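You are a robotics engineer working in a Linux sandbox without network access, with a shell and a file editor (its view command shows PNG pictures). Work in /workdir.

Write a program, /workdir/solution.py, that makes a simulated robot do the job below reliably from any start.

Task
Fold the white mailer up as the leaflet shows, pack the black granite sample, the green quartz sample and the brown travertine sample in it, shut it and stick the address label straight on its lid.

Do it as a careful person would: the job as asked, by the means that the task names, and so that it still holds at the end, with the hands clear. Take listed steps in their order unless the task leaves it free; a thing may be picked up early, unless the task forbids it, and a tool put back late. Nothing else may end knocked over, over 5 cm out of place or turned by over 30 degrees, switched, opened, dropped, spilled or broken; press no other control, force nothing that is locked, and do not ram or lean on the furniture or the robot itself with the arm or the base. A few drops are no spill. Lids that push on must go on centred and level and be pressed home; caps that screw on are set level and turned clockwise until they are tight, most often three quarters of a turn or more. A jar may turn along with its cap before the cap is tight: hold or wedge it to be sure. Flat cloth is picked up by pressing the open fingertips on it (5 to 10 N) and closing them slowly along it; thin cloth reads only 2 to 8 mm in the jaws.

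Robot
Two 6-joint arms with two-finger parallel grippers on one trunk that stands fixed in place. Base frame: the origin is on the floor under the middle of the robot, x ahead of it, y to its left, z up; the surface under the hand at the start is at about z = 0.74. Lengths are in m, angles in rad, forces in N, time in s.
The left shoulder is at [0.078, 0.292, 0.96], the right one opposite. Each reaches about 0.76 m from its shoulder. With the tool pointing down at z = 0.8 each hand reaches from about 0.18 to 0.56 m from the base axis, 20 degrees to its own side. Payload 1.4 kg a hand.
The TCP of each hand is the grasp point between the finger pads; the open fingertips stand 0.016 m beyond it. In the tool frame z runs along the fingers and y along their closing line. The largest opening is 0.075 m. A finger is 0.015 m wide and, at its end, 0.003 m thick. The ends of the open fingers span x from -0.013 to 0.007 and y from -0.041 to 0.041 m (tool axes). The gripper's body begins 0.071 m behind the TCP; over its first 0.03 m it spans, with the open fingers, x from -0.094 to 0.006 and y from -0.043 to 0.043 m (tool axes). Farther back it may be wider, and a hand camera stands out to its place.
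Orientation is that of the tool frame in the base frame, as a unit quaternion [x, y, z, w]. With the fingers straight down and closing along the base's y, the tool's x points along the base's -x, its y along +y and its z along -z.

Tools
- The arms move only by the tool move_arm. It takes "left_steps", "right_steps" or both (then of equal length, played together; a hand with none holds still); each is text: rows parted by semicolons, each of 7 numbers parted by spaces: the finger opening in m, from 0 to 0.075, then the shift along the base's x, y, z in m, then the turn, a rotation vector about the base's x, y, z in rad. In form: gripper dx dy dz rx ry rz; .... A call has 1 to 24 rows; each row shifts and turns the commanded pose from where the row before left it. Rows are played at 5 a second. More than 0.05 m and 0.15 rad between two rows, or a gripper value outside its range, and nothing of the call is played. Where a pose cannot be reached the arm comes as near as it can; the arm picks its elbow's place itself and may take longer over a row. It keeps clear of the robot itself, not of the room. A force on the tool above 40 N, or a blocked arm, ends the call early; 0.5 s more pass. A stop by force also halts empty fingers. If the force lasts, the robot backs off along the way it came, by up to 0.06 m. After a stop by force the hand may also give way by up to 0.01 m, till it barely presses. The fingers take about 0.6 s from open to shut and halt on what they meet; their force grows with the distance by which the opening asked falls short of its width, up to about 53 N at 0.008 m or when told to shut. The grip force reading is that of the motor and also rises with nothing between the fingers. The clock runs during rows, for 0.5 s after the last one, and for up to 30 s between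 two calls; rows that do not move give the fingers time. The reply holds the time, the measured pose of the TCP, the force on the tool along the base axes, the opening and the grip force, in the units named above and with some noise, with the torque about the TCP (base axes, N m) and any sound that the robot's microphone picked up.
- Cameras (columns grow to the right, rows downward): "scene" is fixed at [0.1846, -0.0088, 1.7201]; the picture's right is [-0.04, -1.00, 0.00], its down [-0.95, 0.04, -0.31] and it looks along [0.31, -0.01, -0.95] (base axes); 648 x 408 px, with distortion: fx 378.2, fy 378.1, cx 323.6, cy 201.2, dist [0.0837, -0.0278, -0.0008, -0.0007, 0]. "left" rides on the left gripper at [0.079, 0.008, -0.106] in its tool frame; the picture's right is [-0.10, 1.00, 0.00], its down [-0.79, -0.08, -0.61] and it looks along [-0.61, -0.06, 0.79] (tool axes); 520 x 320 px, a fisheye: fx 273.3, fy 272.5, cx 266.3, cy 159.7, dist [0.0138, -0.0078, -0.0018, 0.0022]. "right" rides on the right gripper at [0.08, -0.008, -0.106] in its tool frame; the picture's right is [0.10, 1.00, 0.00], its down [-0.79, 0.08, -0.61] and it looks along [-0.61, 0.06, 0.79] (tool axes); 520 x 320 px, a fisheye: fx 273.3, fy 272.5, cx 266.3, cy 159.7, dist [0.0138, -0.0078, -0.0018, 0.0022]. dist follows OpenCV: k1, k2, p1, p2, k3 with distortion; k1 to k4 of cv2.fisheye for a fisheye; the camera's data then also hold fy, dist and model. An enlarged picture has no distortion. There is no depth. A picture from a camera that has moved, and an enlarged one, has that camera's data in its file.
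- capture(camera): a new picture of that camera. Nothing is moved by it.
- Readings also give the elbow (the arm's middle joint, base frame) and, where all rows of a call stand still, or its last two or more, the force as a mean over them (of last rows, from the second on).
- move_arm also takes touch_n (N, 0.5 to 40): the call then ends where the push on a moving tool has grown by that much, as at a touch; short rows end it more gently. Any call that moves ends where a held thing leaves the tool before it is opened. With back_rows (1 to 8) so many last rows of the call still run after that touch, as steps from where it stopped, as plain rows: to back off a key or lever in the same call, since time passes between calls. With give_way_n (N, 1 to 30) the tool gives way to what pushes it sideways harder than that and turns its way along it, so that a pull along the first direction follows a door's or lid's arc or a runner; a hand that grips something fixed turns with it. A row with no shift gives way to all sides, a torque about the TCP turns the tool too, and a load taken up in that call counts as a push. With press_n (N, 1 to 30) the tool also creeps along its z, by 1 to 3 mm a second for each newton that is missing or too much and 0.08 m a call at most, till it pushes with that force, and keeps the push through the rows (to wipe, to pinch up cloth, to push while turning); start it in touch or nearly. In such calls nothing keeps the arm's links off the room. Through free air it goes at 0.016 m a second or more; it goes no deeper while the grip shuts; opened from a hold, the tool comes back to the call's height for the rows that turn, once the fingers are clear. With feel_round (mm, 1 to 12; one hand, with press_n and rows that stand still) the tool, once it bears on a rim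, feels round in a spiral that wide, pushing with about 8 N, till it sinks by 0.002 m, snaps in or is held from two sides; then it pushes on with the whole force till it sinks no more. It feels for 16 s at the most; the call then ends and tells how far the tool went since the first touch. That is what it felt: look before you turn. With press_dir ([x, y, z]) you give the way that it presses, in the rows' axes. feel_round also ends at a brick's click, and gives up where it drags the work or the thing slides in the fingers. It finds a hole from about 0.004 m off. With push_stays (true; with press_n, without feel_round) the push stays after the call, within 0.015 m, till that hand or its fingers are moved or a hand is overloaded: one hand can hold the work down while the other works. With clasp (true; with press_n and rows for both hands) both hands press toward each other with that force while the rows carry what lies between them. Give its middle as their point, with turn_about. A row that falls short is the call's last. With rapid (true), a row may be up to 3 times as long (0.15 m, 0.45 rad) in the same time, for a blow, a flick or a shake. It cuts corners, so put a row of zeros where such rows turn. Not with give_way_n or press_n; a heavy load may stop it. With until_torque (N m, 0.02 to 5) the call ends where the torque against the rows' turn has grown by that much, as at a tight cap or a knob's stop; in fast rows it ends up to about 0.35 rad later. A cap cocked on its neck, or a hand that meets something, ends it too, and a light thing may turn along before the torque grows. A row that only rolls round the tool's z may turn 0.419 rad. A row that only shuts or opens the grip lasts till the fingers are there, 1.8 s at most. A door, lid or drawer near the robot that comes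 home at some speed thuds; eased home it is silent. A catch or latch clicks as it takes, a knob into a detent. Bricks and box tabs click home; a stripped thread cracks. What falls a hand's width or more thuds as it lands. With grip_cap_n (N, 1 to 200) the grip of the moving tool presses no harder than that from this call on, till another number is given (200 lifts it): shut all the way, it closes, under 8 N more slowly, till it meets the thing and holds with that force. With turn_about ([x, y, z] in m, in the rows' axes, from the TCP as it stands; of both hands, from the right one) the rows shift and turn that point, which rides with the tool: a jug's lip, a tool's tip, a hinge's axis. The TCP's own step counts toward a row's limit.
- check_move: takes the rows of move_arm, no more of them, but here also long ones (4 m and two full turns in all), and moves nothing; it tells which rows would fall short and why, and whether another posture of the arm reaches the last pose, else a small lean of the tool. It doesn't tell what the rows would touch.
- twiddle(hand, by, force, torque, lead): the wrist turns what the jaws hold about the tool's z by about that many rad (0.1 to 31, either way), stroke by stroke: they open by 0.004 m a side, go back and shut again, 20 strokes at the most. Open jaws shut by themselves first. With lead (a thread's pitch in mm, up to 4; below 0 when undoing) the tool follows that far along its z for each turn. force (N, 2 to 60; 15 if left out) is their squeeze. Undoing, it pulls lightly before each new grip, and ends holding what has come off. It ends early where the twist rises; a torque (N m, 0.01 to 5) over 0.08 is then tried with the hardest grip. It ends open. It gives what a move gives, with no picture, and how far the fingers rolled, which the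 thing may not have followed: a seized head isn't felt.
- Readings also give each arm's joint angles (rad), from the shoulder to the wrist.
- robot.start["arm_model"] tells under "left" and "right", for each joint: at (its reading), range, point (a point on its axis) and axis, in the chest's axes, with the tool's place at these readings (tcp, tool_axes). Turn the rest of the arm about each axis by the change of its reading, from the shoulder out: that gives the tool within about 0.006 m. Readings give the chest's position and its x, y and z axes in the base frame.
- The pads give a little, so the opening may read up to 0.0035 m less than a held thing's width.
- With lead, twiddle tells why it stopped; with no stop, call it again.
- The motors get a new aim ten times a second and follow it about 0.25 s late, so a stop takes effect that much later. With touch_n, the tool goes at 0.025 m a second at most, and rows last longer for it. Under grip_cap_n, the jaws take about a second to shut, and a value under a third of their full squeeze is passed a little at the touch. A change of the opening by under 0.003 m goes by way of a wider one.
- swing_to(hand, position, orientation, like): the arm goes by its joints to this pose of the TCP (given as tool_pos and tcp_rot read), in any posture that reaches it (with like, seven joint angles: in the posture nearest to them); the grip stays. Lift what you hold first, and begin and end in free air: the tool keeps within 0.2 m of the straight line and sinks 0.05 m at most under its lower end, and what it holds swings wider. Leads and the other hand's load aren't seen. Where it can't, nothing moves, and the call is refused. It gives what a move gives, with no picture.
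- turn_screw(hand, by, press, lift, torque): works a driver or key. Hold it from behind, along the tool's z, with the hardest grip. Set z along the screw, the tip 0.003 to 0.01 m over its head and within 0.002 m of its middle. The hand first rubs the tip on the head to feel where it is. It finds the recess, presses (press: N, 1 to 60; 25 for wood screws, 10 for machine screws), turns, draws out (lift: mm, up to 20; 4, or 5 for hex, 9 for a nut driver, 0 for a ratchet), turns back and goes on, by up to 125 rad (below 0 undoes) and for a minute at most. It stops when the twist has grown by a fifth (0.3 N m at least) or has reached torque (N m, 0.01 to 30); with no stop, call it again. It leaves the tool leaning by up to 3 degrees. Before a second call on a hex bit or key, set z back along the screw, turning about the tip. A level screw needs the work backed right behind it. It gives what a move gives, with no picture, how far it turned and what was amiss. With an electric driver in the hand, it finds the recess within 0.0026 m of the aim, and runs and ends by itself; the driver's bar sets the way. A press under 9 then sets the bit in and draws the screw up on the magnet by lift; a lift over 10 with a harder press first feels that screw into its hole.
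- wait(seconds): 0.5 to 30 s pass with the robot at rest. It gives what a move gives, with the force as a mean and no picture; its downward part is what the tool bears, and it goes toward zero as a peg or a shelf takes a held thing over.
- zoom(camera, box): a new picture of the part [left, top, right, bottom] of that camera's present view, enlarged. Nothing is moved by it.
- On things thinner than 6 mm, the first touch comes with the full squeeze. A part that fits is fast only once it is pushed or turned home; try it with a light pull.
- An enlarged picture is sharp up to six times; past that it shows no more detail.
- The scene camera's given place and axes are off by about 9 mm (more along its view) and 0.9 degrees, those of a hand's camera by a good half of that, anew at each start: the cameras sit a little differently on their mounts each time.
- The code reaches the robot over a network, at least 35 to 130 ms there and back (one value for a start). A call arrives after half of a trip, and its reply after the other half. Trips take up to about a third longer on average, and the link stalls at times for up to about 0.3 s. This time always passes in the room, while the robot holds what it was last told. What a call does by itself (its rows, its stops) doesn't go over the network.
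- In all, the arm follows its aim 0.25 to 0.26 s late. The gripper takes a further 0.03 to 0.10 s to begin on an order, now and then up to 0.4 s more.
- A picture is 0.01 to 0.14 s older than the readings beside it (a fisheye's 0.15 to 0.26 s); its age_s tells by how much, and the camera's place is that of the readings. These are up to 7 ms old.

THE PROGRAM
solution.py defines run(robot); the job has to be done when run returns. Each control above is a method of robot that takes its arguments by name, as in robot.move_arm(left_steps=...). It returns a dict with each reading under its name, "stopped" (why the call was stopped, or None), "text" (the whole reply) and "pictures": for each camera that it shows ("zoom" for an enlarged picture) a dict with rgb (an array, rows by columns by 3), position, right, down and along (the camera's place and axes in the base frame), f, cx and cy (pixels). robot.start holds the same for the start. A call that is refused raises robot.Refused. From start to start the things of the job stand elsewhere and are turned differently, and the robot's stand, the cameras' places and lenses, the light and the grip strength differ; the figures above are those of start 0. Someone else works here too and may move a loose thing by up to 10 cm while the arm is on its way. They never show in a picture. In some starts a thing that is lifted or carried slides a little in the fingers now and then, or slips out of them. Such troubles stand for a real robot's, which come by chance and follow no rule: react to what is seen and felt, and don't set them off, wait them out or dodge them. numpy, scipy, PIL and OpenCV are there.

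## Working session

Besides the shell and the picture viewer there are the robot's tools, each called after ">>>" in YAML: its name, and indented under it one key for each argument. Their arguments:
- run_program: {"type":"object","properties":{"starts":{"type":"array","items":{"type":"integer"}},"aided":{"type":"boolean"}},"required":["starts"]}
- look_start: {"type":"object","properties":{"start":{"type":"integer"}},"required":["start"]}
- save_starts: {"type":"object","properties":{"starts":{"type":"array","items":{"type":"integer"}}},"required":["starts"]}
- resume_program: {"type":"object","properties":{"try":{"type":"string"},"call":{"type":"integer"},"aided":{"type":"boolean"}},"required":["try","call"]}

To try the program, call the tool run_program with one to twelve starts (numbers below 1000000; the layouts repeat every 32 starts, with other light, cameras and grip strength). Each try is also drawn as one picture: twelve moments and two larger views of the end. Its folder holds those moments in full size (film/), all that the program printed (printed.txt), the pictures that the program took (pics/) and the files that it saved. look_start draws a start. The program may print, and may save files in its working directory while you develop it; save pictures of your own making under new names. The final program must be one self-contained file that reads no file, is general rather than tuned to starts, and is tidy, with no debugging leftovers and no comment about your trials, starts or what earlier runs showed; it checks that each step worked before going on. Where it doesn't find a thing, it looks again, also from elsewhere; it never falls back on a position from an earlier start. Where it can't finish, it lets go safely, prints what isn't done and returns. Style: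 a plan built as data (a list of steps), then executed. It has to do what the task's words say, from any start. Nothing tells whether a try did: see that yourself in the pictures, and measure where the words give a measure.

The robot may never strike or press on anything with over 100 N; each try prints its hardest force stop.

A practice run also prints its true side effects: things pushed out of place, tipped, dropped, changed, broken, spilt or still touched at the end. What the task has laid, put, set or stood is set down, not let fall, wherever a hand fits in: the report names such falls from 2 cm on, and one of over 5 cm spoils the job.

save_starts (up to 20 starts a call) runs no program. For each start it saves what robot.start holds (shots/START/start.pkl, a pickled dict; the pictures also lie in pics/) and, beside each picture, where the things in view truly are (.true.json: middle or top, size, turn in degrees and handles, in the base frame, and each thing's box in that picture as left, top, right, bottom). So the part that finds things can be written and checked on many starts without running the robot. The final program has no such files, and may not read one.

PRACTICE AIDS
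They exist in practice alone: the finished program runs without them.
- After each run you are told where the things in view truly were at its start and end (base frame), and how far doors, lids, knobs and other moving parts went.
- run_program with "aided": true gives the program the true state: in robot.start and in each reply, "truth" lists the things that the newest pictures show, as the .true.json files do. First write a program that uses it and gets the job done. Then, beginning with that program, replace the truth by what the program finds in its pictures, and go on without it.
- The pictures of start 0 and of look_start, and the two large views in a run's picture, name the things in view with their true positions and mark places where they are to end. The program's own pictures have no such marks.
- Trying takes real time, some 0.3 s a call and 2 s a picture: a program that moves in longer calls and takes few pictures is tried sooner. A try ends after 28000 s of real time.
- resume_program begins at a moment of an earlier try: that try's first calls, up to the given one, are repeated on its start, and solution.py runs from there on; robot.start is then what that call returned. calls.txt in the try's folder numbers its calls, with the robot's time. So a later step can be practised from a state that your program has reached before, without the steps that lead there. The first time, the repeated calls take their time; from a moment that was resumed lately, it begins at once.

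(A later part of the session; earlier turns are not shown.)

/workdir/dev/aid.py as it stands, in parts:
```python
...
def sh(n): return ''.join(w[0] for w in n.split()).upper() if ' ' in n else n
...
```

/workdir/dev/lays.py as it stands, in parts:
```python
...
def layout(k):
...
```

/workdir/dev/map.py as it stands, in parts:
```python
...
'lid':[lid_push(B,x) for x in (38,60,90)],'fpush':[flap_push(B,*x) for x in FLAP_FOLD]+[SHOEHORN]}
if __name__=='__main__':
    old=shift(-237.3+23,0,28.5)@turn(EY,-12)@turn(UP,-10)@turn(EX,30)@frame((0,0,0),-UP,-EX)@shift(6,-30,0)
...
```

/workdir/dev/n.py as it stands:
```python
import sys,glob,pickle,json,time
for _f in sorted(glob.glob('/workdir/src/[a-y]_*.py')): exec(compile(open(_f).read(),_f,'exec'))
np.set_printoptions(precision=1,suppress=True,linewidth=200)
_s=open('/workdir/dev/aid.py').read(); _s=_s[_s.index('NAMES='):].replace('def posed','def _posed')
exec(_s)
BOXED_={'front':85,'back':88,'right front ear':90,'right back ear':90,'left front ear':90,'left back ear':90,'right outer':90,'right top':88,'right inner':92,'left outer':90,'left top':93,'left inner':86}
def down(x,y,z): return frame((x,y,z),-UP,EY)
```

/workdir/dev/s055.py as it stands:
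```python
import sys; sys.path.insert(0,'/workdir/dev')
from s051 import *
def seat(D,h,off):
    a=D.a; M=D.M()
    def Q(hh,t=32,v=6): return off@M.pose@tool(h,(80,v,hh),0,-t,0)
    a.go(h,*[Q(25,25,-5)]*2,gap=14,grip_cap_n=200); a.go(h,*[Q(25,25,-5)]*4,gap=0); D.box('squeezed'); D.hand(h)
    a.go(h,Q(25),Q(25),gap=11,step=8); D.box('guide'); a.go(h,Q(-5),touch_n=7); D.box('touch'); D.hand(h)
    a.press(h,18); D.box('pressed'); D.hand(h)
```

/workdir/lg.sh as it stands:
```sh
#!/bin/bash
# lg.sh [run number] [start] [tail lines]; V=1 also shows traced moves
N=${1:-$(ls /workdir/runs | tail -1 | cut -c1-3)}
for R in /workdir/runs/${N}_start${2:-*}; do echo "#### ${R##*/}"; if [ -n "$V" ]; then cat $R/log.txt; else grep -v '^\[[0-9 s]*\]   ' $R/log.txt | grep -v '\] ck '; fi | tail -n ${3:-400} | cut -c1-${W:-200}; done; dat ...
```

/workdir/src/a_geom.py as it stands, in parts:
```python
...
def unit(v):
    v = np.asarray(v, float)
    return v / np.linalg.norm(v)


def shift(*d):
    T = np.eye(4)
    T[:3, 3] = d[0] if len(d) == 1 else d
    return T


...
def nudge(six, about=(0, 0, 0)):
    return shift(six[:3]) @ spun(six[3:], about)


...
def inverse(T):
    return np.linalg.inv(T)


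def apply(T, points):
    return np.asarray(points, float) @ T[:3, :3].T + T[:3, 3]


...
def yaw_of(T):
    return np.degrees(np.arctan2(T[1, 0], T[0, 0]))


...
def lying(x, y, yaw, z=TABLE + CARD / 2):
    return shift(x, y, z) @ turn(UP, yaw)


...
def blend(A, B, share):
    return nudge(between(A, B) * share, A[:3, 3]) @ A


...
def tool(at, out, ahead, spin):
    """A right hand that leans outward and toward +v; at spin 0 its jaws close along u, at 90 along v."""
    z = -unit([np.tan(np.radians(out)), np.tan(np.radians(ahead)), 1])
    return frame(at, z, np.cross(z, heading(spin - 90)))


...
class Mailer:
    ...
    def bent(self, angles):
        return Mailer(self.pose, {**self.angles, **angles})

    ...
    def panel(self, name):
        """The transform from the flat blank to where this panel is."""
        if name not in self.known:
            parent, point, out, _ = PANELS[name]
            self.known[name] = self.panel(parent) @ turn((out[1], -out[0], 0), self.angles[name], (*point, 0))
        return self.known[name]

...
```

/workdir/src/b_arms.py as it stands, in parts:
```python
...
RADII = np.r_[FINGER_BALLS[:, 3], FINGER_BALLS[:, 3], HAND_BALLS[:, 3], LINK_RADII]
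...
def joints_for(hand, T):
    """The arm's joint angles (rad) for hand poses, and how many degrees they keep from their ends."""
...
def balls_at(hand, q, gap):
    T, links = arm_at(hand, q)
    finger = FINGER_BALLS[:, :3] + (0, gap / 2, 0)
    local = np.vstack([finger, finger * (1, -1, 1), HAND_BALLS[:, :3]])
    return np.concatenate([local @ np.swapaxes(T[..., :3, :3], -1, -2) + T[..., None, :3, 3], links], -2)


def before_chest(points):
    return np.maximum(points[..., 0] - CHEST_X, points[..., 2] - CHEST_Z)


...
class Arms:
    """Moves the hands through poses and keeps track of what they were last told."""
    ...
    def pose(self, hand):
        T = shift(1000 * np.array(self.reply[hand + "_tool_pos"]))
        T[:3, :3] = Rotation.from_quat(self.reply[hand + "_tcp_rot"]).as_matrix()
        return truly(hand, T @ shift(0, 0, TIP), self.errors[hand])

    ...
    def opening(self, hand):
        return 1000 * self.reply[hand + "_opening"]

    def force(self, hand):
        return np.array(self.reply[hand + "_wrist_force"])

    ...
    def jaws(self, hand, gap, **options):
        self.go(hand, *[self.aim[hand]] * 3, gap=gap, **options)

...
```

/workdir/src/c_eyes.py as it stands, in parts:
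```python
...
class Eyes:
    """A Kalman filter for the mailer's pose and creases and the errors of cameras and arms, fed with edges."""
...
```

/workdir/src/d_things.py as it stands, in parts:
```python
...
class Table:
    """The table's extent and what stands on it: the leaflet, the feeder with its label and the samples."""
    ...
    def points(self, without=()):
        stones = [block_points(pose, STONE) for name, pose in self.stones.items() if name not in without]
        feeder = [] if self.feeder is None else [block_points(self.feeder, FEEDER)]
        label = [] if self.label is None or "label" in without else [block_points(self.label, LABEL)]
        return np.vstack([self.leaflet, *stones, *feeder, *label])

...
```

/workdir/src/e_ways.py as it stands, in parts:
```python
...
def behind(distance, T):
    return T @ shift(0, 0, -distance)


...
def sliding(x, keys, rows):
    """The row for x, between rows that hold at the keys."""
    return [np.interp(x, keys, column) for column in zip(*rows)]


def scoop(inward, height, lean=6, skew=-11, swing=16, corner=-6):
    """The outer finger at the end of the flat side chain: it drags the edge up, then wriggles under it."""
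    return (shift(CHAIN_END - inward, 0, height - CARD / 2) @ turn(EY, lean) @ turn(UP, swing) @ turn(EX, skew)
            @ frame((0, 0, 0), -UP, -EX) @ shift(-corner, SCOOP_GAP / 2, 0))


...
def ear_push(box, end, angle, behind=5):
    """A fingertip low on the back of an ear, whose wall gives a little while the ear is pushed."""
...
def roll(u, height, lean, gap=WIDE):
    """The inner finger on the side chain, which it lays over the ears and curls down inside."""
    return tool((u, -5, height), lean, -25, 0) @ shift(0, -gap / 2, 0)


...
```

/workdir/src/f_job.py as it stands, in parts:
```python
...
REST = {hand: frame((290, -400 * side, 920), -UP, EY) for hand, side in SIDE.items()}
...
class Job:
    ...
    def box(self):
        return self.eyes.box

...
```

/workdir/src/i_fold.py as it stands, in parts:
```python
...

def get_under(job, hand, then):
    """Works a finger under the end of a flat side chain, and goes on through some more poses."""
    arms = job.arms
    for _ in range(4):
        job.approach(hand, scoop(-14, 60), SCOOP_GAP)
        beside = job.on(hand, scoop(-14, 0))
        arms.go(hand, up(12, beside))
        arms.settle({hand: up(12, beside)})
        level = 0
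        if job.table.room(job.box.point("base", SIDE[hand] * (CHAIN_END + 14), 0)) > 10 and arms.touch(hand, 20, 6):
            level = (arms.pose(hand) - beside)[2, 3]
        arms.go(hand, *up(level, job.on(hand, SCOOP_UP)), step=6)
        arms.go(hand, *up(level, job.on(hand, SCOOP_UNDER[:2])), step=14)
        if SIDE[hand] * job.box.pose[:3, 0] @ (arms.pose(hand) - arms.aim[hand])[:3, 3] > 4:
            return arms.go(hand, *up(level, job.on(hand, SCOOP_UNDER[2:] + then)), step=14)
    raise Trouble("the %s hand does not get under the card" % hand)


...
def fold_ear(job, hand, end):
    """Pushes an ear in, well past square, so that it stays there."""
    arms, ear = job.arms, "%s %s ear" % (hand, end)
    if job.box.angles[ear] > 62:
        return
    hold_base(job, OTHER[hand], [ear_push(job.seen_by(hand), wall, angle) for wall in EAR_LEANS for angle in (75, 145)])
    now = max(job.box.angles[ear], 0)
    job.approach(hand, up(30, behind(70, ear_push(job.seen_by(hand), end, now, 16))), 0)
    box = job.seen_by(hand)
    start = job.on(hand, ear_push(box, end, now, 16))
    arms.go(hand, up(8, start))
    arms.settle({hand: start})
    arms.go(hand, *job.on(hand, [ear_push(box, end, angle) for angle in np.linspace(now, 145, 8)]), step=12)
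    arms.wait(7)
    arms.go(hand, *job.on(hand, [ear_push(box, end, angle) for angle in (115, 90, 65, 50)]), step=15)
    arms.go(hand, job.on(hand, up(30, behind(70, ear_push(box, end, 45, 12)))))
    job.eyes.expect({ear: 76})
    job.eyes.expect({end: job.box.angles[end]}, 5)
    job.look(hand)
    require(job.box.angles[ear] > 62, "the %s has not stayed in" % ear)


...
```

```bash
cd /workdir && nproc
V=1 ./lg.sh 092 14 21 | cut -c1-120 | head -12;  V=1 ./lg.sh 093 9 14 | cut -c1-120; V=1 ./lg.sh 093 9 400 | grep -A16 '^\[73 ' | grep -v ' T ' | cut -c1-100; V=1 ./lg.sh 092 14 400 | grep -A8 '^\[152 '| cut -c1-120
```

```text
2
#### 092_start14
[185 320s]     R (463 -236 836) d (0 -1 0 0 -0 0) F (-4 2 0) g0.0
[185 320s]   T  (407 -61 742) (-94 0 0) front=72 back=61 flap=2? LBE=80 LFE=82 RFE=82
[187 320s] look r 0.89  (407 -61 -94) front=72 back=61 flap=2 LBE=80 LFE=82 RFE=82 | err (-10 1 -1)  0.3s
[188 321s]     R (462 -235 835) d (-0 0 1 -0 -0 0) F (1 0 1) g0.0
[188 321s]   T  (407 -61 742) (-94 0 0) front=72 back=61 flap=2? LBE=80 LFE=82 RFE=82
[189 322s]     R (475 -192 765) d (8 -6 2 -1 -2 -0) F (1 -7 5) g0.0
[189 322s]   T  (407 -61 742) (-94 0 0) front=72 back=51 flap=2? LBE=80 LFE=82 RBE=-7 RFE=82?
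[190 323s]     R (473 -190 753) d (6 -4 -2 -1 -2 -0) F (2 -10 5) g0.0
[190 323s]   T  (408 -60 742) (-93 0 0) front=72 back=33 flap=2? LBE=80 LFE=82 RBE=-3 RFE=82?
[191 327s]     R (421 -106 762) d (-8 6 -2 2 1 -0) F (2 -0 0) g0.0
[191 327s]   T  (407 -60 742) (-94 0 0) front=72 back=42 flap=2? LBE=80 LFE=82 RFE=82
#### 093_start9
[174 286s] ck 9
[174 286s] == 9 fold the left back ear in
[175 289s]     L (440 140 834) d (-2 -1 -0 0 -0 -0) F (-4 -1 1) g0.0
[175 289s]   T  (368 -30 742) (-89 0 0) front=73 back=61 flap=3? LFE=83?
[177 289s] look l 0.90  (368 -30 -89) front=73 back=61 flap=3 LFE=83 | err (-3 -0 -0)  0.2s
[178 290s]     L (443 141 834) d (1 0 0 0 -0 -0) F (-5 -2 2) g0.0
[178 290s]   T  (368 -30 742) (-89 0 0) front=73 back=61 flap=3? LFE=83?
[179 292s]     L (446 102 779) d (0 0 0 0 0 0) F (2 -0 -1) g0.0
[179 292s]   T  (371 -30 742) (-91 0 0) front=73 back=61 flap=3? LFE=83?
[179 292s] TROUBLE Trouble('stopped in row 3 (left hand): the force on the tool passed its limit at 40 N (the readings a
[179 292s]     L (446 102 779) d (0 0 0 0 0 0) F (2 -0 -1) g0.0
[179 292s]     R (363 -64 744) d (1 2 2 1 -0 -0) F (0 -1 3) g0.0
[179 292s]   T  (371 -30 742) (-91 0 0) front=73 back=61 flap=3? LFE=83?

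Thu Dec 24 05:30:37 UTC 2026
[73 98s]     R (358 -54 742) d (0 -0 -1 0 -0 0) F (-1 -1 7) g0.0
[74 100s]     L (482 241 742) d (26 -4 -0 -1 -6 0) F (5 0 6) g0.0
[74 100s]     R (380 -62 742) d (-9 6 -0 2 2 0) F (-3 0 6) g0.0
[75 102s]     L (453 246 742) d (29 -4 -1 -1 -6 0) F (5 -1 6) g0.0
[75 102s]     R (393 -68 742) d (-8 7 -0 2 2 0) F (-3 1 6) g0.0
[76 103s]     L (453 245 741) d (26 -4 -1 -1 -6 0) F (1 1 8) g0.0
[76 103s]     R (392 -67 742) d (-4 7 -1 2 1 0) F (-1 -2 12) g0.0
[77 104s]     L (454 245 800) d (1 -1 -12 -0 0 0) F (4 0 -2) g0.0
[77 104s]     R (392 -67 805) d (-0 -0 -7 0 0 0) F (2 1 -1) g0.0
[80 104s] look lr 0.92  (414 33 -107)  | err (-3 0 -0)  0.5s
[81 106s]     L (478 243 795) d (-1 0 2 0 -0 -0) F (-3 -0 -0) g0.0
[82 107s]     R (392 -25 794) d (-1 -1 1 -0 0 0) F (-3 -2 1) g0.0
[152 259s]     L (492 103 835) d (1 -1 0 -0 -0 -0) F (-5 -0 0) g0.0
[152 259s]   T  (407 -60 742) (-94 0 0) front=73 back=60 flap=2? LFE=82?
[153 260s]     L (488 54 762) d (2 0 -1 -0 -1 -0) F (-5 0 2) g0.0
[153 260s]   T  (407 -61 742) (-94 0 0) front=73 back=56 flap=2? LBE=3 LFE=82?
[154 261s]     L (485 54 757) d (-1 -0 2 -0 1 0) F (0 0 0) g0.0
[154 261s]   T  (407 -61 742) (-94 0 0) front=73 back=57 flap=2? LBE=2 LFE=82?
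[155 264s]     L (434 -12 765) d (-3 0 0 -0 0 0) F (0 0 0) g0.0
[155 264s]   T  (407 -61 742) (-94 0 0) front=73 back=67 flap=2? LBE=137 LFE=82
[157 274s]     L (435 46 762) d (-2 -1 2 -0 1 1) F (-2 -0 1) g0.0
[157 274s]   T  (407 -60 742) (-94 0 0) front=73 back=65 flap=2? LBE=80 LFE=82
```

```bash
cd /workdir && cat dev/lays.py; sed -n '/^class Truth/,/^def /p' dev/aid.py | head -50; grep -n "def sh\|def f1\|def euler" -A2 dev/aid.py
```

```text
import sys; sys.path.insert(0,'/workdir/dev')
from n import *
class Shots:
    def __init__(s,k): s.start=pickle.load(open(f'/workdir/shots/{k}/start.pkl','rb'))
    def capture(s,camera): return s.start
    def zoom(s,camera,box): return {'pictures':{'zoom':s.start['pictures']['scene']}}
def layout(k):
    r=Shots(k); job=Job(r); e=job.eyes; T={t['name']:t for t in json.load(open(f'/workdir/shots/{k}/pics/000_scene.true.json'))['things']}
    for h in SIDE:
        f=f'/workdir/shots/{k}/pics/000_{h}.true.json'; T={**{t['name']:t for t in json.load(open(f))['things']},**T}
    P=lambda n,z=TABLE: lying(*(1000*np.array(T[n]['centre'][:2])),T[n]['yaw'],z)
    try: d=pickle.load(open(f'/tmp/lay{k}.pkl','rb'))
    except Exception:
        e.search(np.arange(0,360,5)); e.learn([e.take(around=e.box.points())]); G=P('white mailer',741.5)@inverse(e.box.pose); t=Table(e)
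        d=dict(low=t.low+G[:2,3]*0+(P('white mailer')-e.box.pose)[:2,3],high=t.high+(P('white mailer')-e.box.pose)[:2,3],leaflet=apply(G,t.leaflet),wood=t.wood); pickle.dump(d,open(f'/tmp/lay{k}.pkl','wb'))
    t=Table.__new__(Table); t.__dict__.update(d); t.eyes=e; t.stones={n:P(n) for n in STONES}; t.label=P('address label',800); t.feeder=t.label@shift(0,36,-60)
    e.box=Mailer(P('white mailer',741.5)); job.table=t
    for h in SIDE:
        X=REST[h]@shift(0,0,-TIP); job.arms.reply[h+'_tool_pos']=X[:3,3]/1000; job.arms.reply[h+'_tcp_rot']=Rotation.from_matrix(X[:3,:3]).as_quat()
    job.arms.unload(L,R)
    return job
class Truth:
    def __init__(s): s.M=None; s.things={}
    def __call__(s,reply):
        T={t['name']:t for t in reply.get('truth',[])}; s.things.update(T); s.seen=set()
        m=T.get('white mailer')
        if s.M is None: s.M=Mailer(lying(*(1000*np.array(m['centre'][:2])),m['yaw']))
        A=dict(s.M.angles); obs=[]
        for n,t in T.items():
            k=pname(n)
            if k and 'now' in t: A[k]=t['now']; obs.append((k,t)); s.seen.add(k)
        M0=Mailer(np.eye(4),A); P=[];Q=[]
        def known(k): return k=='base' or (k in s.seen and known(PANELS[k][0]))
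        for k,t in obs:
            if known(k): P.append(M0.point(k,*MID[k])); Q.append(np.array(t['centre'])*1000+[0,0,0.3])
        if m and 'lid' not in s.seen and False: P.append(np.zeros(3)); Q.append(np.array(m['centre'])*1000)
        if len(P)>=3:
            P=np.array(P);Q=np.array(Q); r=Rotation.align_vectors(Q-Q.mean(0),P-P.mean(0))[0].as_matrix()
            X=np.eye(4); X[:3,:3]=r; X[:3,3]=Q.mean(0)-r@P.mean(0); s.err=np.abs(apply(X,P)-Q).max()
        else: X=s.M.pose; s.err=-1
        if m and m['centre'][2]<0.7435:
            fl=[t for k,t in obs if PANELS[k][0]=='base' and 'axis' in t]; yaw=m['yaw']
            X0=lying(*(1000*np.array(m['centre'][:2])),yaw)
            if len(P)>=3:
                a_=P[:,:2]-P[:,:2].mean(0); b_=Q[:,:2]-Q[:,:2].mean(0); y2=np.degrees(np.arctan2((a_[:,0]*b_[:,1]-a_[:,1]*b_[:,0]).sum(),(a_*b_).sum()))
                if abs(wrap(y2-yaw))<1: X0=lying(*(1000*np.array(m['centre'][:2])),y2)
            X=X0
        s.M=Mailer(X,A); return s.M
def euler(T): return Rotation.from_matrix(T[:3,:3]).as_euler('ZXY',degrees=True)
39:def euler(T): return Rotation.from_matrix(T[:3,:3]).as_euler('ZXY',degrees=True)
40-def posed(x,y,z,yaw,pitch=0,roll=0): return shift(x,y,z)@turn(UP,yaw)@turn(EX,pitch)@turn(EY,roll)
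41:def sh(n): return ''.join(w[0] for w in n.split()).upper() if ' ' in n else n
42:def f1(v,n=0): return '('+' '.join('%.*f'%(n,x) for x in v)+')'
43-class Dev:
44-    def __init__(s,robot):
```

```bash
cd /workdir && cat > dev/dry.py <<'E'
from lays import *
import n as N, traceback, inspect
PROF=np.array([[0,-6,2.5],[10,-17,5],[20,-27,7],[35,-42,13],[50,-62,21],[58,-88,25],[70,-94,28]],float)
def _fp():
    out=[]
    for d in np.arange(0,70.1,3.5):
        xb=np.interp(d,PROF[:,0],PROF[:,1]); t=np.interp(d,PROF[:,0],PROF[:,2])
        for x in np.linspace(xb,6,max(2,int((6-xb)/6)+1)): out+=[[x,0,-d],[x,t,-d]]
    return np.array(out)
def _bx(x,y,z,step=8):
    P=np.stack(np.meshgrid(*[np.linspace(*r,max(2,int((r[1]-r[0])/step)+1)) for r in (x,y,z)]),-1).reshape(-1,3)
    return P[np.any([np.isclose(P[:,i],r[0])|np.isclose(P[:,i],r[1]) for i,r in enumerate((x,y,z))],0)]
FP=_fp(); BODY=np.vstack([_bx((-94,6),(-43,43),(-117,-87)),_bx((-14,80),(-13,13),(-140,-130)),_bx((72,100),(-21,21),(-144,-118))])
def hpts(g): f=FP+[0,g/2,0]; return np.vstack([f,f*[1,-1,1],BODY])
def card_clear(box,P,skip=()):
    best=(99,'',0)
    for n,p in PANELS.items():
        if n in skip: continue
        Q=apply(inverse(box.panel(n)),P); c=np.array(p[3],float); s=np.roll(c,-1,0)-c; nr=np.c_[s[:,1],-s[:,0]]/np.linalg.norm(s,axis=1)[:,None]
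        d=np.hypot(np.maximum((Q[:,:2]@nr.T-(c*nr).sum(1)).max(1),0),np.maximum(np.abs(Q[:,2])-1.5,0)); i=d.argmin()
        if d[i]<best[0]: best=(d[i],sh(n),i)
    return best
def path_clear(box,poses,g,skip=(),n=8):
    H=hpts(g); best=(99,'',None)
    for A,B in zip(poses,poses[1:] if len(poses)>1 else poses):
        for t in np.linspace(0,1,n):
            d,w,i=card_clear(box,apply(blend(A,B,t),H),skip)
            if d<best[0]: best=(d,w,H[i])
    return best
class Fake:
    Refused=RuntimeError
    def __init__(s,job): s.job=job; s.T={h:REST[h]@shift(0,0,-TIP) for h in SIDE}; s.g={h:75. for h in SIDE}; s.t=0; s.rec=[]; s.n=0
    def rep(s,stop=None):
        d={'stopped':stop,'text':'click','time_s':s.t}
        for h in SIDE: d.update({h+'_tool_pos':s.T[h][:3,3]/1000,h+'_tcp_rot':Rotation.from_matrix(s.T[h][:3,:3]).as_quat(),h+'_opening':max(s.g[h],2.2)/1000,h+'_wrist_force':[0,0,0]})
        return d
    def wait(s,seconds): s.t+=seconds; return s.rep()
    def move_arm(s,**k):
        rows={h:np.array([[float(x) for x in r.split()] for r in k[h+'_steps'].split(';')]) for h in SIDE if h+'_steps' in k}; job=s.job; s.n+=1
        fr=[f for f in inspect.stack(0) if '/src/' in f.filename and not f.filename.endswith(('b_arms.py','f_job.py'))]
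        via='travel' if any(f.function=='travel' for f in inspect.stack(0)) else ''
        where='%s:%d'%(fr[0].function,fr[0].lineno) if fr else 'x'; n=len(next(iter(rows.values()))); s.t+=n*.2+.6
        if 'touch_n' in k:
            for h in rows: rows[h]=rows[h][:1].copy(); rows[h][0,1:4]=unit(rows[h][0,1:4])*(.007 if 'side' in where else .012)
            n=1
        res={h:dict(spare=99,card=(99,''),thing=99,arm=99,chest=99) for h in rows}; tree=cKDTree(job.table.points())
        for i in range(n):
            for h in rows:
                r=rows[h][i]; assert np.linalg.norm(r[1:4])<=.05 and np.linalg.norm(r[4:])<=.15 and 0<=r[0]<=.075,(where,r)
                s.g[h]=r[0]*1000; s.T[h]=nudge(np.r_[r[1:4]*1000,np.degrees(r[4:])],s.T[h][:3,3])@s.T[h]
            B={h:balls_at(h,joints_for(h,s.T[h]@shift(0,0,TIP))[0],s.g[h]) for h in SIDE}
            for h in rows:
                T=s.T[h]@shift(0,0,TIP); R_=res[h]; P=apply(T,hpts(s.g[h]))
                R_['spare']=min(R_['spare'],joints_for(h,T)[1]); R_['card']=min(R_['card'],card_clear(job.box,P)[:2]) if s.card and not job.arms.carrying else R_['card']
                R_['thing']=min(R_['thing'],tree.query(P[::3])[0].min(),(tree.query(B[h][-14:])[0]-RADII[-14:]).min()); R_['chest']=min(R_['chest'],before_chest(P).min())
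                R_['arm']=min(R_['arm'],(np.linalg.norm(B[L][:,None]-B[R],axis=-1)-RADII-RADII[:,None]).min())
        for h in rows: s.rec.append((s.step,where+via[:1],h,res[h]))
        return s.rep('touch' if 'touch_n' in k else None)
def _look(s,*h,**k): s.box=s.box.at(lying(*s.box.pose[:2,3],yaw_of(s.box.pose))); s.changed={}; s.support=1; return True
Eyes.look=_look; Table.see_stone=lambda *a:True; Table.see_label=lambda *a:True; Table.find_stones=lambda *a:True
Arms.grip=lambda s,h,*a: s.jaws(h,0)
for _n in PATCH if 'PATCH' in globals() else ['get_under']:
    exec(compile('\n'*(inspect.getsourcelines(getattr(N,_n))[1]-1)+inspect.getsource(getattr(N,_n)).replace('] > 4:','] > -4:'),'/workdir/src/i_fold.py','exec'),N.__dict__)
def dry(k,card=True,upto=None):
    job=layout(k); r=Fake(job); r.card=card; job.arms.robot=job.eyes.robot=r; bad=None
    for i,(what,f,*a) in list(enumerate(PLAN))[4:upto]:
        r.step=i
        try: f(job,*a)
        except Exception as e: bad=(i,repr(e),['%s:%d'%(f.name,f.lineno) for f in traceback.extract_tb(e.__traceback__)[1:]]); break
    return job,r,bad
if __name__=='__main__':
    card=sys.argv[1]=='c'
    for k in map(int,sys.argv[2:]):
        t0=time.time(); job,r,bad=dry(k,card); print('==',k,job.carrier[0],job.tucker[0],'calls',r.n,'t %.0f'%r.t,'cpu %.0f'%(time.time()-t0),bad or '')
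        agg={}
        for st,w,h,x in r.rec:
            fl=[('%s%.0f'%(n,x[n])) for n,lim in (('spare',3),('thing',6),('arm',12),('chest',0)) if x[n]<lim and not (n=='thing' and ('stone' in w or 'label' in w))]+(['%s%.0f'%x['card'][::-1]] if x['card'][0]<5 else [])
            if fl: agg.setdefault(st,{})[w.replace('_','')+h[0].upper()]=','.join(fl)
        for st in agg: print('  ',st,*['%s=%s'%x for x in agg[st].items()])
E
cd dev; rm -f /tmp/lay*.pkl; time python3 dry.py c 14
```

```text
== 14 r r calls 4 t 5 cpu 3 (5, "Trouble('a finger has come down on the black granite sample')", ['clear_stones:103', 'park_stone:83', 'pick_stone:61', 'require:11'])
real	0m3.743s
user	0m3.758s
sys	0m0.146s
```

```bash
cd /workdir/dev && sed -i "s/(.007 if 'side' in where else .012)/(.007 if 'side' in where else .022 if 'pick' in where else .012)/" dry.py && time python3 dry.py c 14
```

```text
== 14 r r calls 322 t 669 cpu 23 
   7 beardown:14L=base0 beardown:15L=base0 getunder:88R=RI3 getunder:90R=RI0 carry:112R=spare-3 setdown:162R=spare0
   8 beardown:14R=base0 beardown:15R=base0 foldear:193L=LFE3 foldear:194L=LFE4 foldear:195L=LFE0
   9 foldear:193L=LBE0 foldear:194L=LBE1 foldear:195L=LBE0
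   10 beardown:14L=base0 beardown:15L=base0 foldear:193R=RFE3 foldear:194R=RFE4 foldear:195R=RFE0
   11 foldear:193R=RBE0 foldear:194R=RBE1 foldear:195R=RBE0
   12 getunder:88R=RI3 getunder:90R=RI0 raiseside:242R=arm1
   13 bracewalls:262L=LFE4 bracewalls:265L=LFE2 bracewalls:266L=LFE3 bracewalls:271R=RBE1 bracewalls:273R=RBE1 bracewalls:274L=LBE0 bracewalls:275L=LBE0 bracewalls:276R=RBE0 bracewalls:277R=RFE4 lockside:292R=RI0 lockside:294R=RFE1 lockside:296R=RFE1 lockside:297R=RBE0 lockside:298R=RBE0 lockside:299R=RBE0 lockside:300R=RBE0 lockside:304R=RO0 lockside:305R=RO0 lockside:306L=LFE3
   14 spreadears:226L=LBE0
   15 getunder:88L=LI3 getunder:90L=LI0 getunder:91L=LW0 raiseside:242L=flap0 raiseside:244L=flap0
   16 lockside:292L=LI0 lockside:294L=lid4 lockside:296L=lid4 lockside:297L=LBE0 lockside:298L=LFE4 lockside:299L=LBE4 lockside:300L=LBE4 lockside:304L=LO0 lockside:305L=LO0 lockside:306R=RW5
   17 packstone:108L=lid5 setstone:77L=base0
   20 movebox:17R=RO0 movebox:18R=RO0 movebox:19R=RO0 movebox:20R=RO0
   21 creaseflap:42R=flap0 creaseflap:43R=flap0 creaseflap:46R=flap1
   22 startwings:66L=LW0 startwings:66R=RW0 startwings:69L=flap0 startwings:69R=flap0 startwings:71L=spare2,flap4 startwings:71R=flap0 tucklid:83L=spare2,LW4 tucklid:84L=spare2 tucklid:86L=lid0 tucklid:87R=flap0 tucklid:88R=chest-19 tucklid:89tR=chest-8 tucklid:91L=arm6,lid0 tucklid:91R=arm6,flap0 tucklid:92L=arm12,lid0 tucklid:92R=arm12,flap0 tucklid:93L=lid0 tucklid:94R=chest-9,flap0 tucklid:96L=lid0 tucklid:97L=lid0 tucklid:98L=lid0 tucklid:100L=lid0
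   23 sticklabel:124tR=chest-1 beardown:14L=lid0 beardown:15L=lid0 sticklabel:142R=lid2 sticklabel:143R=front2 sticklabel:144R=chest-5
real	0m23.710s
user	0m23.144s
sys	0m0.520s
```

```bash
cd /workdir/dev && cat > t2.py <<'E'
from dry import *
for end,walls in (('back',(50,60,70)),('front',(70,80))):
  for b in (16,22,28):
    for w in walls:
        box=FLAT.bent({'front':77,'back':60,end:w}); S=ear_push(box,end,0,b)
        c=[path_clear(box,p,0) for p in ([S],[up(8,S),S],[up(30,behind(70,S)),up(8,S)],[behind(70,S),S],[S,ear_push(box,end,0,9)])]
        print(end,b,w,f1(S[:3,3]),*['%.0f%s%s'%(d,n,f1(p)) for d,n,p in c])
E
python3 t2.py
```

```text
back 16 50 (120 87 14) 0RBE(6 6 -18) 0RBE(6 4 -7) 0RBE(6 0 0) 0RBE(6 6 -18) 0RBE(6 6 -18)
back 16 60 (120 81 14) 1RBE(6 7 -21) 0RBE(6 0 -14) 0RBE(6 0 0) 1RBE(6 7 -21) 0RBE(6 7 -21)
back 16 70 (120 76 14) 3RBE(6 9 -24) 1RBE(6 7 -21) 1RBE(6 5 -10) 3RBE(6 9 -24) 0RBE(6 7 -21)
back 22 50 (120 94 14) 2RBE(6 9 -24) 0RBE(6 7 -21) 0RBE(6 4 -7) 2RBE(6 9 -24) 0RBE(6 7 -21)
back 22 60 (120 87 14) 4RBE(6 10 -28) 1RBE(6 9 -24) 1RBE(6 9 -24) 4RBE(6 10 -28) 0RBE(6 7 -21)
back 22 70 (120 83 14) 8RBE(6 12 -32) 6RBE(6 10 -28) 5RBE(6 2 0) 8RBE(6 12 -32) 0RBE(6 6 -18)
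back 28 50 (120 102 14) 8RBE(6 10 -28) 6RBE(6 7 -21) 6RBE(6 4 -7) 8RBE(6 10 -28) 0RBE(6 7 -21)
back 28 60 (120 94 14) 9RBE(6 12 -32) 8RBE(6 9 -24) 7RBE(6 2 0) 9RBE(6 12 -32) 0RBE(6 7 -21)
back 28 70 (120 89 14) 13RBE(6 15 -38) 11RBE(6 10 -28) 11RBE(6 3 -4) 13RBE(6 15 -38) 0RBE(6 7 -21)
front 16 70 (120 -76 14) 2RFE(6 13 -35) 1RFE(6 13 -35) 1RFE(-0 9 -24) 2RFE(6 13 -35) 0RFE(6 13 -35)
front 16 80 (120 -73 14) 4RFE(-14 4 -7) 3RFE(-14 4 -7) 3RFE(-14 4 -7) 4RFE(-14 4 -7) 0RFE(-10 3 -4)
front 22 70 (120 -83 14) 5RFE(-1 15 -38) 5RFE(-0 12 -32) 5RFE(-0 12 -32) 5RFE(-1 15 -38) 0RFE(6 13 -35)
front 22 80 (120 -79 14) 9RFE(-0 17 -42) 9RFE(-14 4 -7) 9RFE(-14 4 -7) 9RFE(-0 17 -42) 0RFE(-10 3 -4)
front 28 70 (120 -89 14) 10RFE(-1 15 -38) 9RFE(-6 13 -35) 9RFE(-6 13 -35) 10RFE(-1 15 -38) 0RFE(-0 9 -24)
front 28 80 (120 -85 14) 14RFE(-6 19 -46) 13RFE(-18 5 -10) 13RFE(-18 5 -10) 14RFE(-6 19 -46) 0RFE(-10 3 -4)
```

```bash
cd /workdir && sed -i 's/end, now, 16)/end, now, 28)/g' src/i_fold.py && cd dev && cat > t2.py <<'E'
from dry import *
def push(angle,v=0,tilt=3,top=25):
    lean, = sliding(angle, (30, 60, 102), [(50,), (40,), (10,)])
    at = (86 + 118 * np.cos(np.radians(angle)), v, 118 * np.sin(np.radians(angle)))
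    return tool(at, lean, -min(top, angle / tilt), 0) @ shift(0, SCOOP_GAP / 2, 0)
CH=['right '+n for n in CHAIN]
for back in (61,89):
  box=FLAT.bent({'front':85,'back':back,**{k:88 for k in CREASES if 'ear' in k}})
  print('scoop',*['%.0f%s%s'%(d,n,f1(p)) for d,n,p in [path_clear(box,[T],60,CH) for T in SCOOP_UP+SCOOP_UNDER+[scoop(35, 35, 50, 0, 0, 6)]]])
  for v,t,top in ((0,3,25),(-15,3,25),(-15,2,30),(-20,2,25)):
    print(back,v,t,top,*['%.0f%s%s'%(d,n,f1(p)) for d,n,p in [path_clear(box,[push(a,v,t,top)],60,CH) for a in (30,45,60,75,90,100)]])
  print('roll',*['%.0f%s%s'%(d,n,f1(p)) for d,n,p in [path_clear(box,[T],g,CH) for T,g in [(T,75) for T in [behind(70,ROLL_OUTSIDE),ROLL_OUTSIDE]+ROLL_OVER]+list(zip(ROLL_DOWN,CURL_GAPS))]])
for o in (30,40,50,60):
  box=FLAT.bent({'right outer':o}); print(o,*['%.0f%s%s'%(d,n,f1(p)) for d,n,p in [path_clear(box,p,75) for p in ([behind(70,ROLL_OUTSIDE),ROLL_OUTSIDE],[ROLL_OUTSIDE])]])
E
python3 t2.py; grep -n -A14 "def roll_side\|def loose\|def roll" s056.py s051.py s055.py | cut -c1-230 | head -60
```

```text
scoop 22RW(-94 43 -107) 26RW(-94 34 -87) 66RFE(-25 54 -56) 49RFE(6 56 -63) 44RW(-75 54 -56) 64RW(-89 55 -60) 63RW(-89 55 -60)
61 0 3 25 74RW(-89 55 -60) 70RBE(-6 32 0) 70RBE(0 30 0) 58RFE(6 -30 0) 51RFE(6 -32 0) 51RFE(6 -32 0)
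61 -15 3 25 75RFE(6 32 0) 63front(6 30 0) 69RFE(6 30 0) 53RFE(6 -30 0) 45RFE(6 -32 0) 45RFE(6 -32 0)
61 -15 2 30 74RFE(6 32 0) 63front(6 30 0) 68RFE(6 30 0) 53RFE(6 -30 0) 45RFE(6 -32 0) 44RFE(6 -32 0)
61 -20 2 25 74RFE(6 32 0) 60front(6 30 0) 67RFE(6 30 0) 51front(6 -30 0) 43RFE(6 -32 0) 43RFE(6 -32 0)
s056.py:24:def loose(D,h,v=-5):
s056.py-25-    a=D.a; M=D.M()
s056.py-26-    def Q(u,hh,lean,g=75,o=0): return M.pose@sided(h,tool(R,(u,v,hh),lean,-25,0)@shift(0,-g/2-o,0))
s056.py-27-    S=Q(200,85,30,75,30); a.swing({h:S@shift(0,0,-70)},{h:75}); a.go(h,S); a.settle({h:S}); off=shift((a.aim[h]-S)[:3,3]); a.go(h,off@Q(200,85,30)); D.box('outside'); D.hand(h)
s056.py-28-    for x in ((125,122,25),(88,132,20),(55,125,20),(33,106,20),(22,80,20)):
s056.py-29-        a.go(h,off@Q(*x),step=12); D.box(str(x))
s056.py-30-    for th,lean,g in ((200,12,75),(220,5,58),(235,0,44),(248,0,32),(254,0,24)):
s056.py-31-        u,hh=80+57*np.cos(np.radians(th))-2,79+57*np.sin(np.radians(th))
s056.py-32-        a.go(h,off@Q(u,hh,lean,g),gap=g,step=8,grip_cap_n=25); D.box('th %d'%th)
s056.py-33-    D.hand(h); return offTraceback (most recent call last):
  File "/workdir/dev/t2.py", line 12, in <module>
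    print('roll',*['%.0f%s%s'%(d,n,f1(p)) for d,n,p in [path_clear(box,[T],g,CH) for T,g in [(T,75) for T in [behind(70,ROLL_OUTSIDE),ROLL_OUTSIDE]+ROLL_OVER]+list(zip(ROLL_DOWN,CURL_GAPS))]])
                                   ~~^^^
  File "<string>", line 39, in f1
TypeError: 'NoneType' object is not iterable
```

```bash
cd /workdir/dev && sed -i "s/best=(99,'',None)/best=(99,'',[0])/" dry.py && python3 t2.py | tail -11
```

```text
roll 99(0) 99(0) 99(0) 67RFE(6 40 0) 62RFE(6 38 0) 53RFE(6 -38 0) 25RFE(6 -38 0) 8RFE(6 -38 0) 14RFE(6 -38 0) 9RFE(6 -29 0) 6RFE(-6 -22 -24) 5RFE(-2 -16 -10) 3RFE(-1 -12 -7)
scoop 8RW(-69 43 -117) 0RW(-69 43 -97) 37RW(-89 30 -60) 13RW(-82 58 -70) 34RW(-25 54 -56) 50RW(-42 43 -35) 44RW(-35 40 -28)
89 0 3 25 38RW(-38 42 -32) 27RW(-38 42 -32) 32RW(-38 30 -32) 17flap(-82 54 -56) 0flap(-89 30 -60) 0flap(-94 30 -70)
89 -15 3 25 44RW(-56 49 -46) 37RW(-70 30 -52) 44RW(-47 30 -38) 23flap(-89 55 -60) 14flap(-94 30 -70) 15flap(-94 30 -70)
89 -15 2 30 48RW(-56 49 -46) 43RW(-70 30 -52) 52RW(-38 30 -32) 29flap(-89 55 -60) 22flap(-89 30 -60) 23flap(-89 30 -60)
89 -20 2 25 49RW(-70 52 -52) 45RW(-70 30 -52) 52RW(-47 30 -38) 25flap(-89 55 -60) 19flap(-94 30 -70) 20flap(-94 30 -70)
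roll 99(0) 99(0) 81RW(-18 43 -10) 40RW(-38 38 -32) 28flap(-89 63 -60) 4flap(-94 66 -70) 3flap(-94 38 -70) 2RW(-94 -38 -70) 4RW(-94 -38 -70) 4RW(-94 -57 -70) 4lid(-94 22 -70) 4lid(-94 16 -70) 3RFE(-1 -12 -7)
30 7RI(6 41 -4) 7RI(6 41 -4)
40 27RI(6 48 -28) 27RI(6 48 -28)
50 46RI(6 58 -49) 46RI(6 58 -49)
60 69RI(6 62 -56) 69RI(6 62 -56)
```

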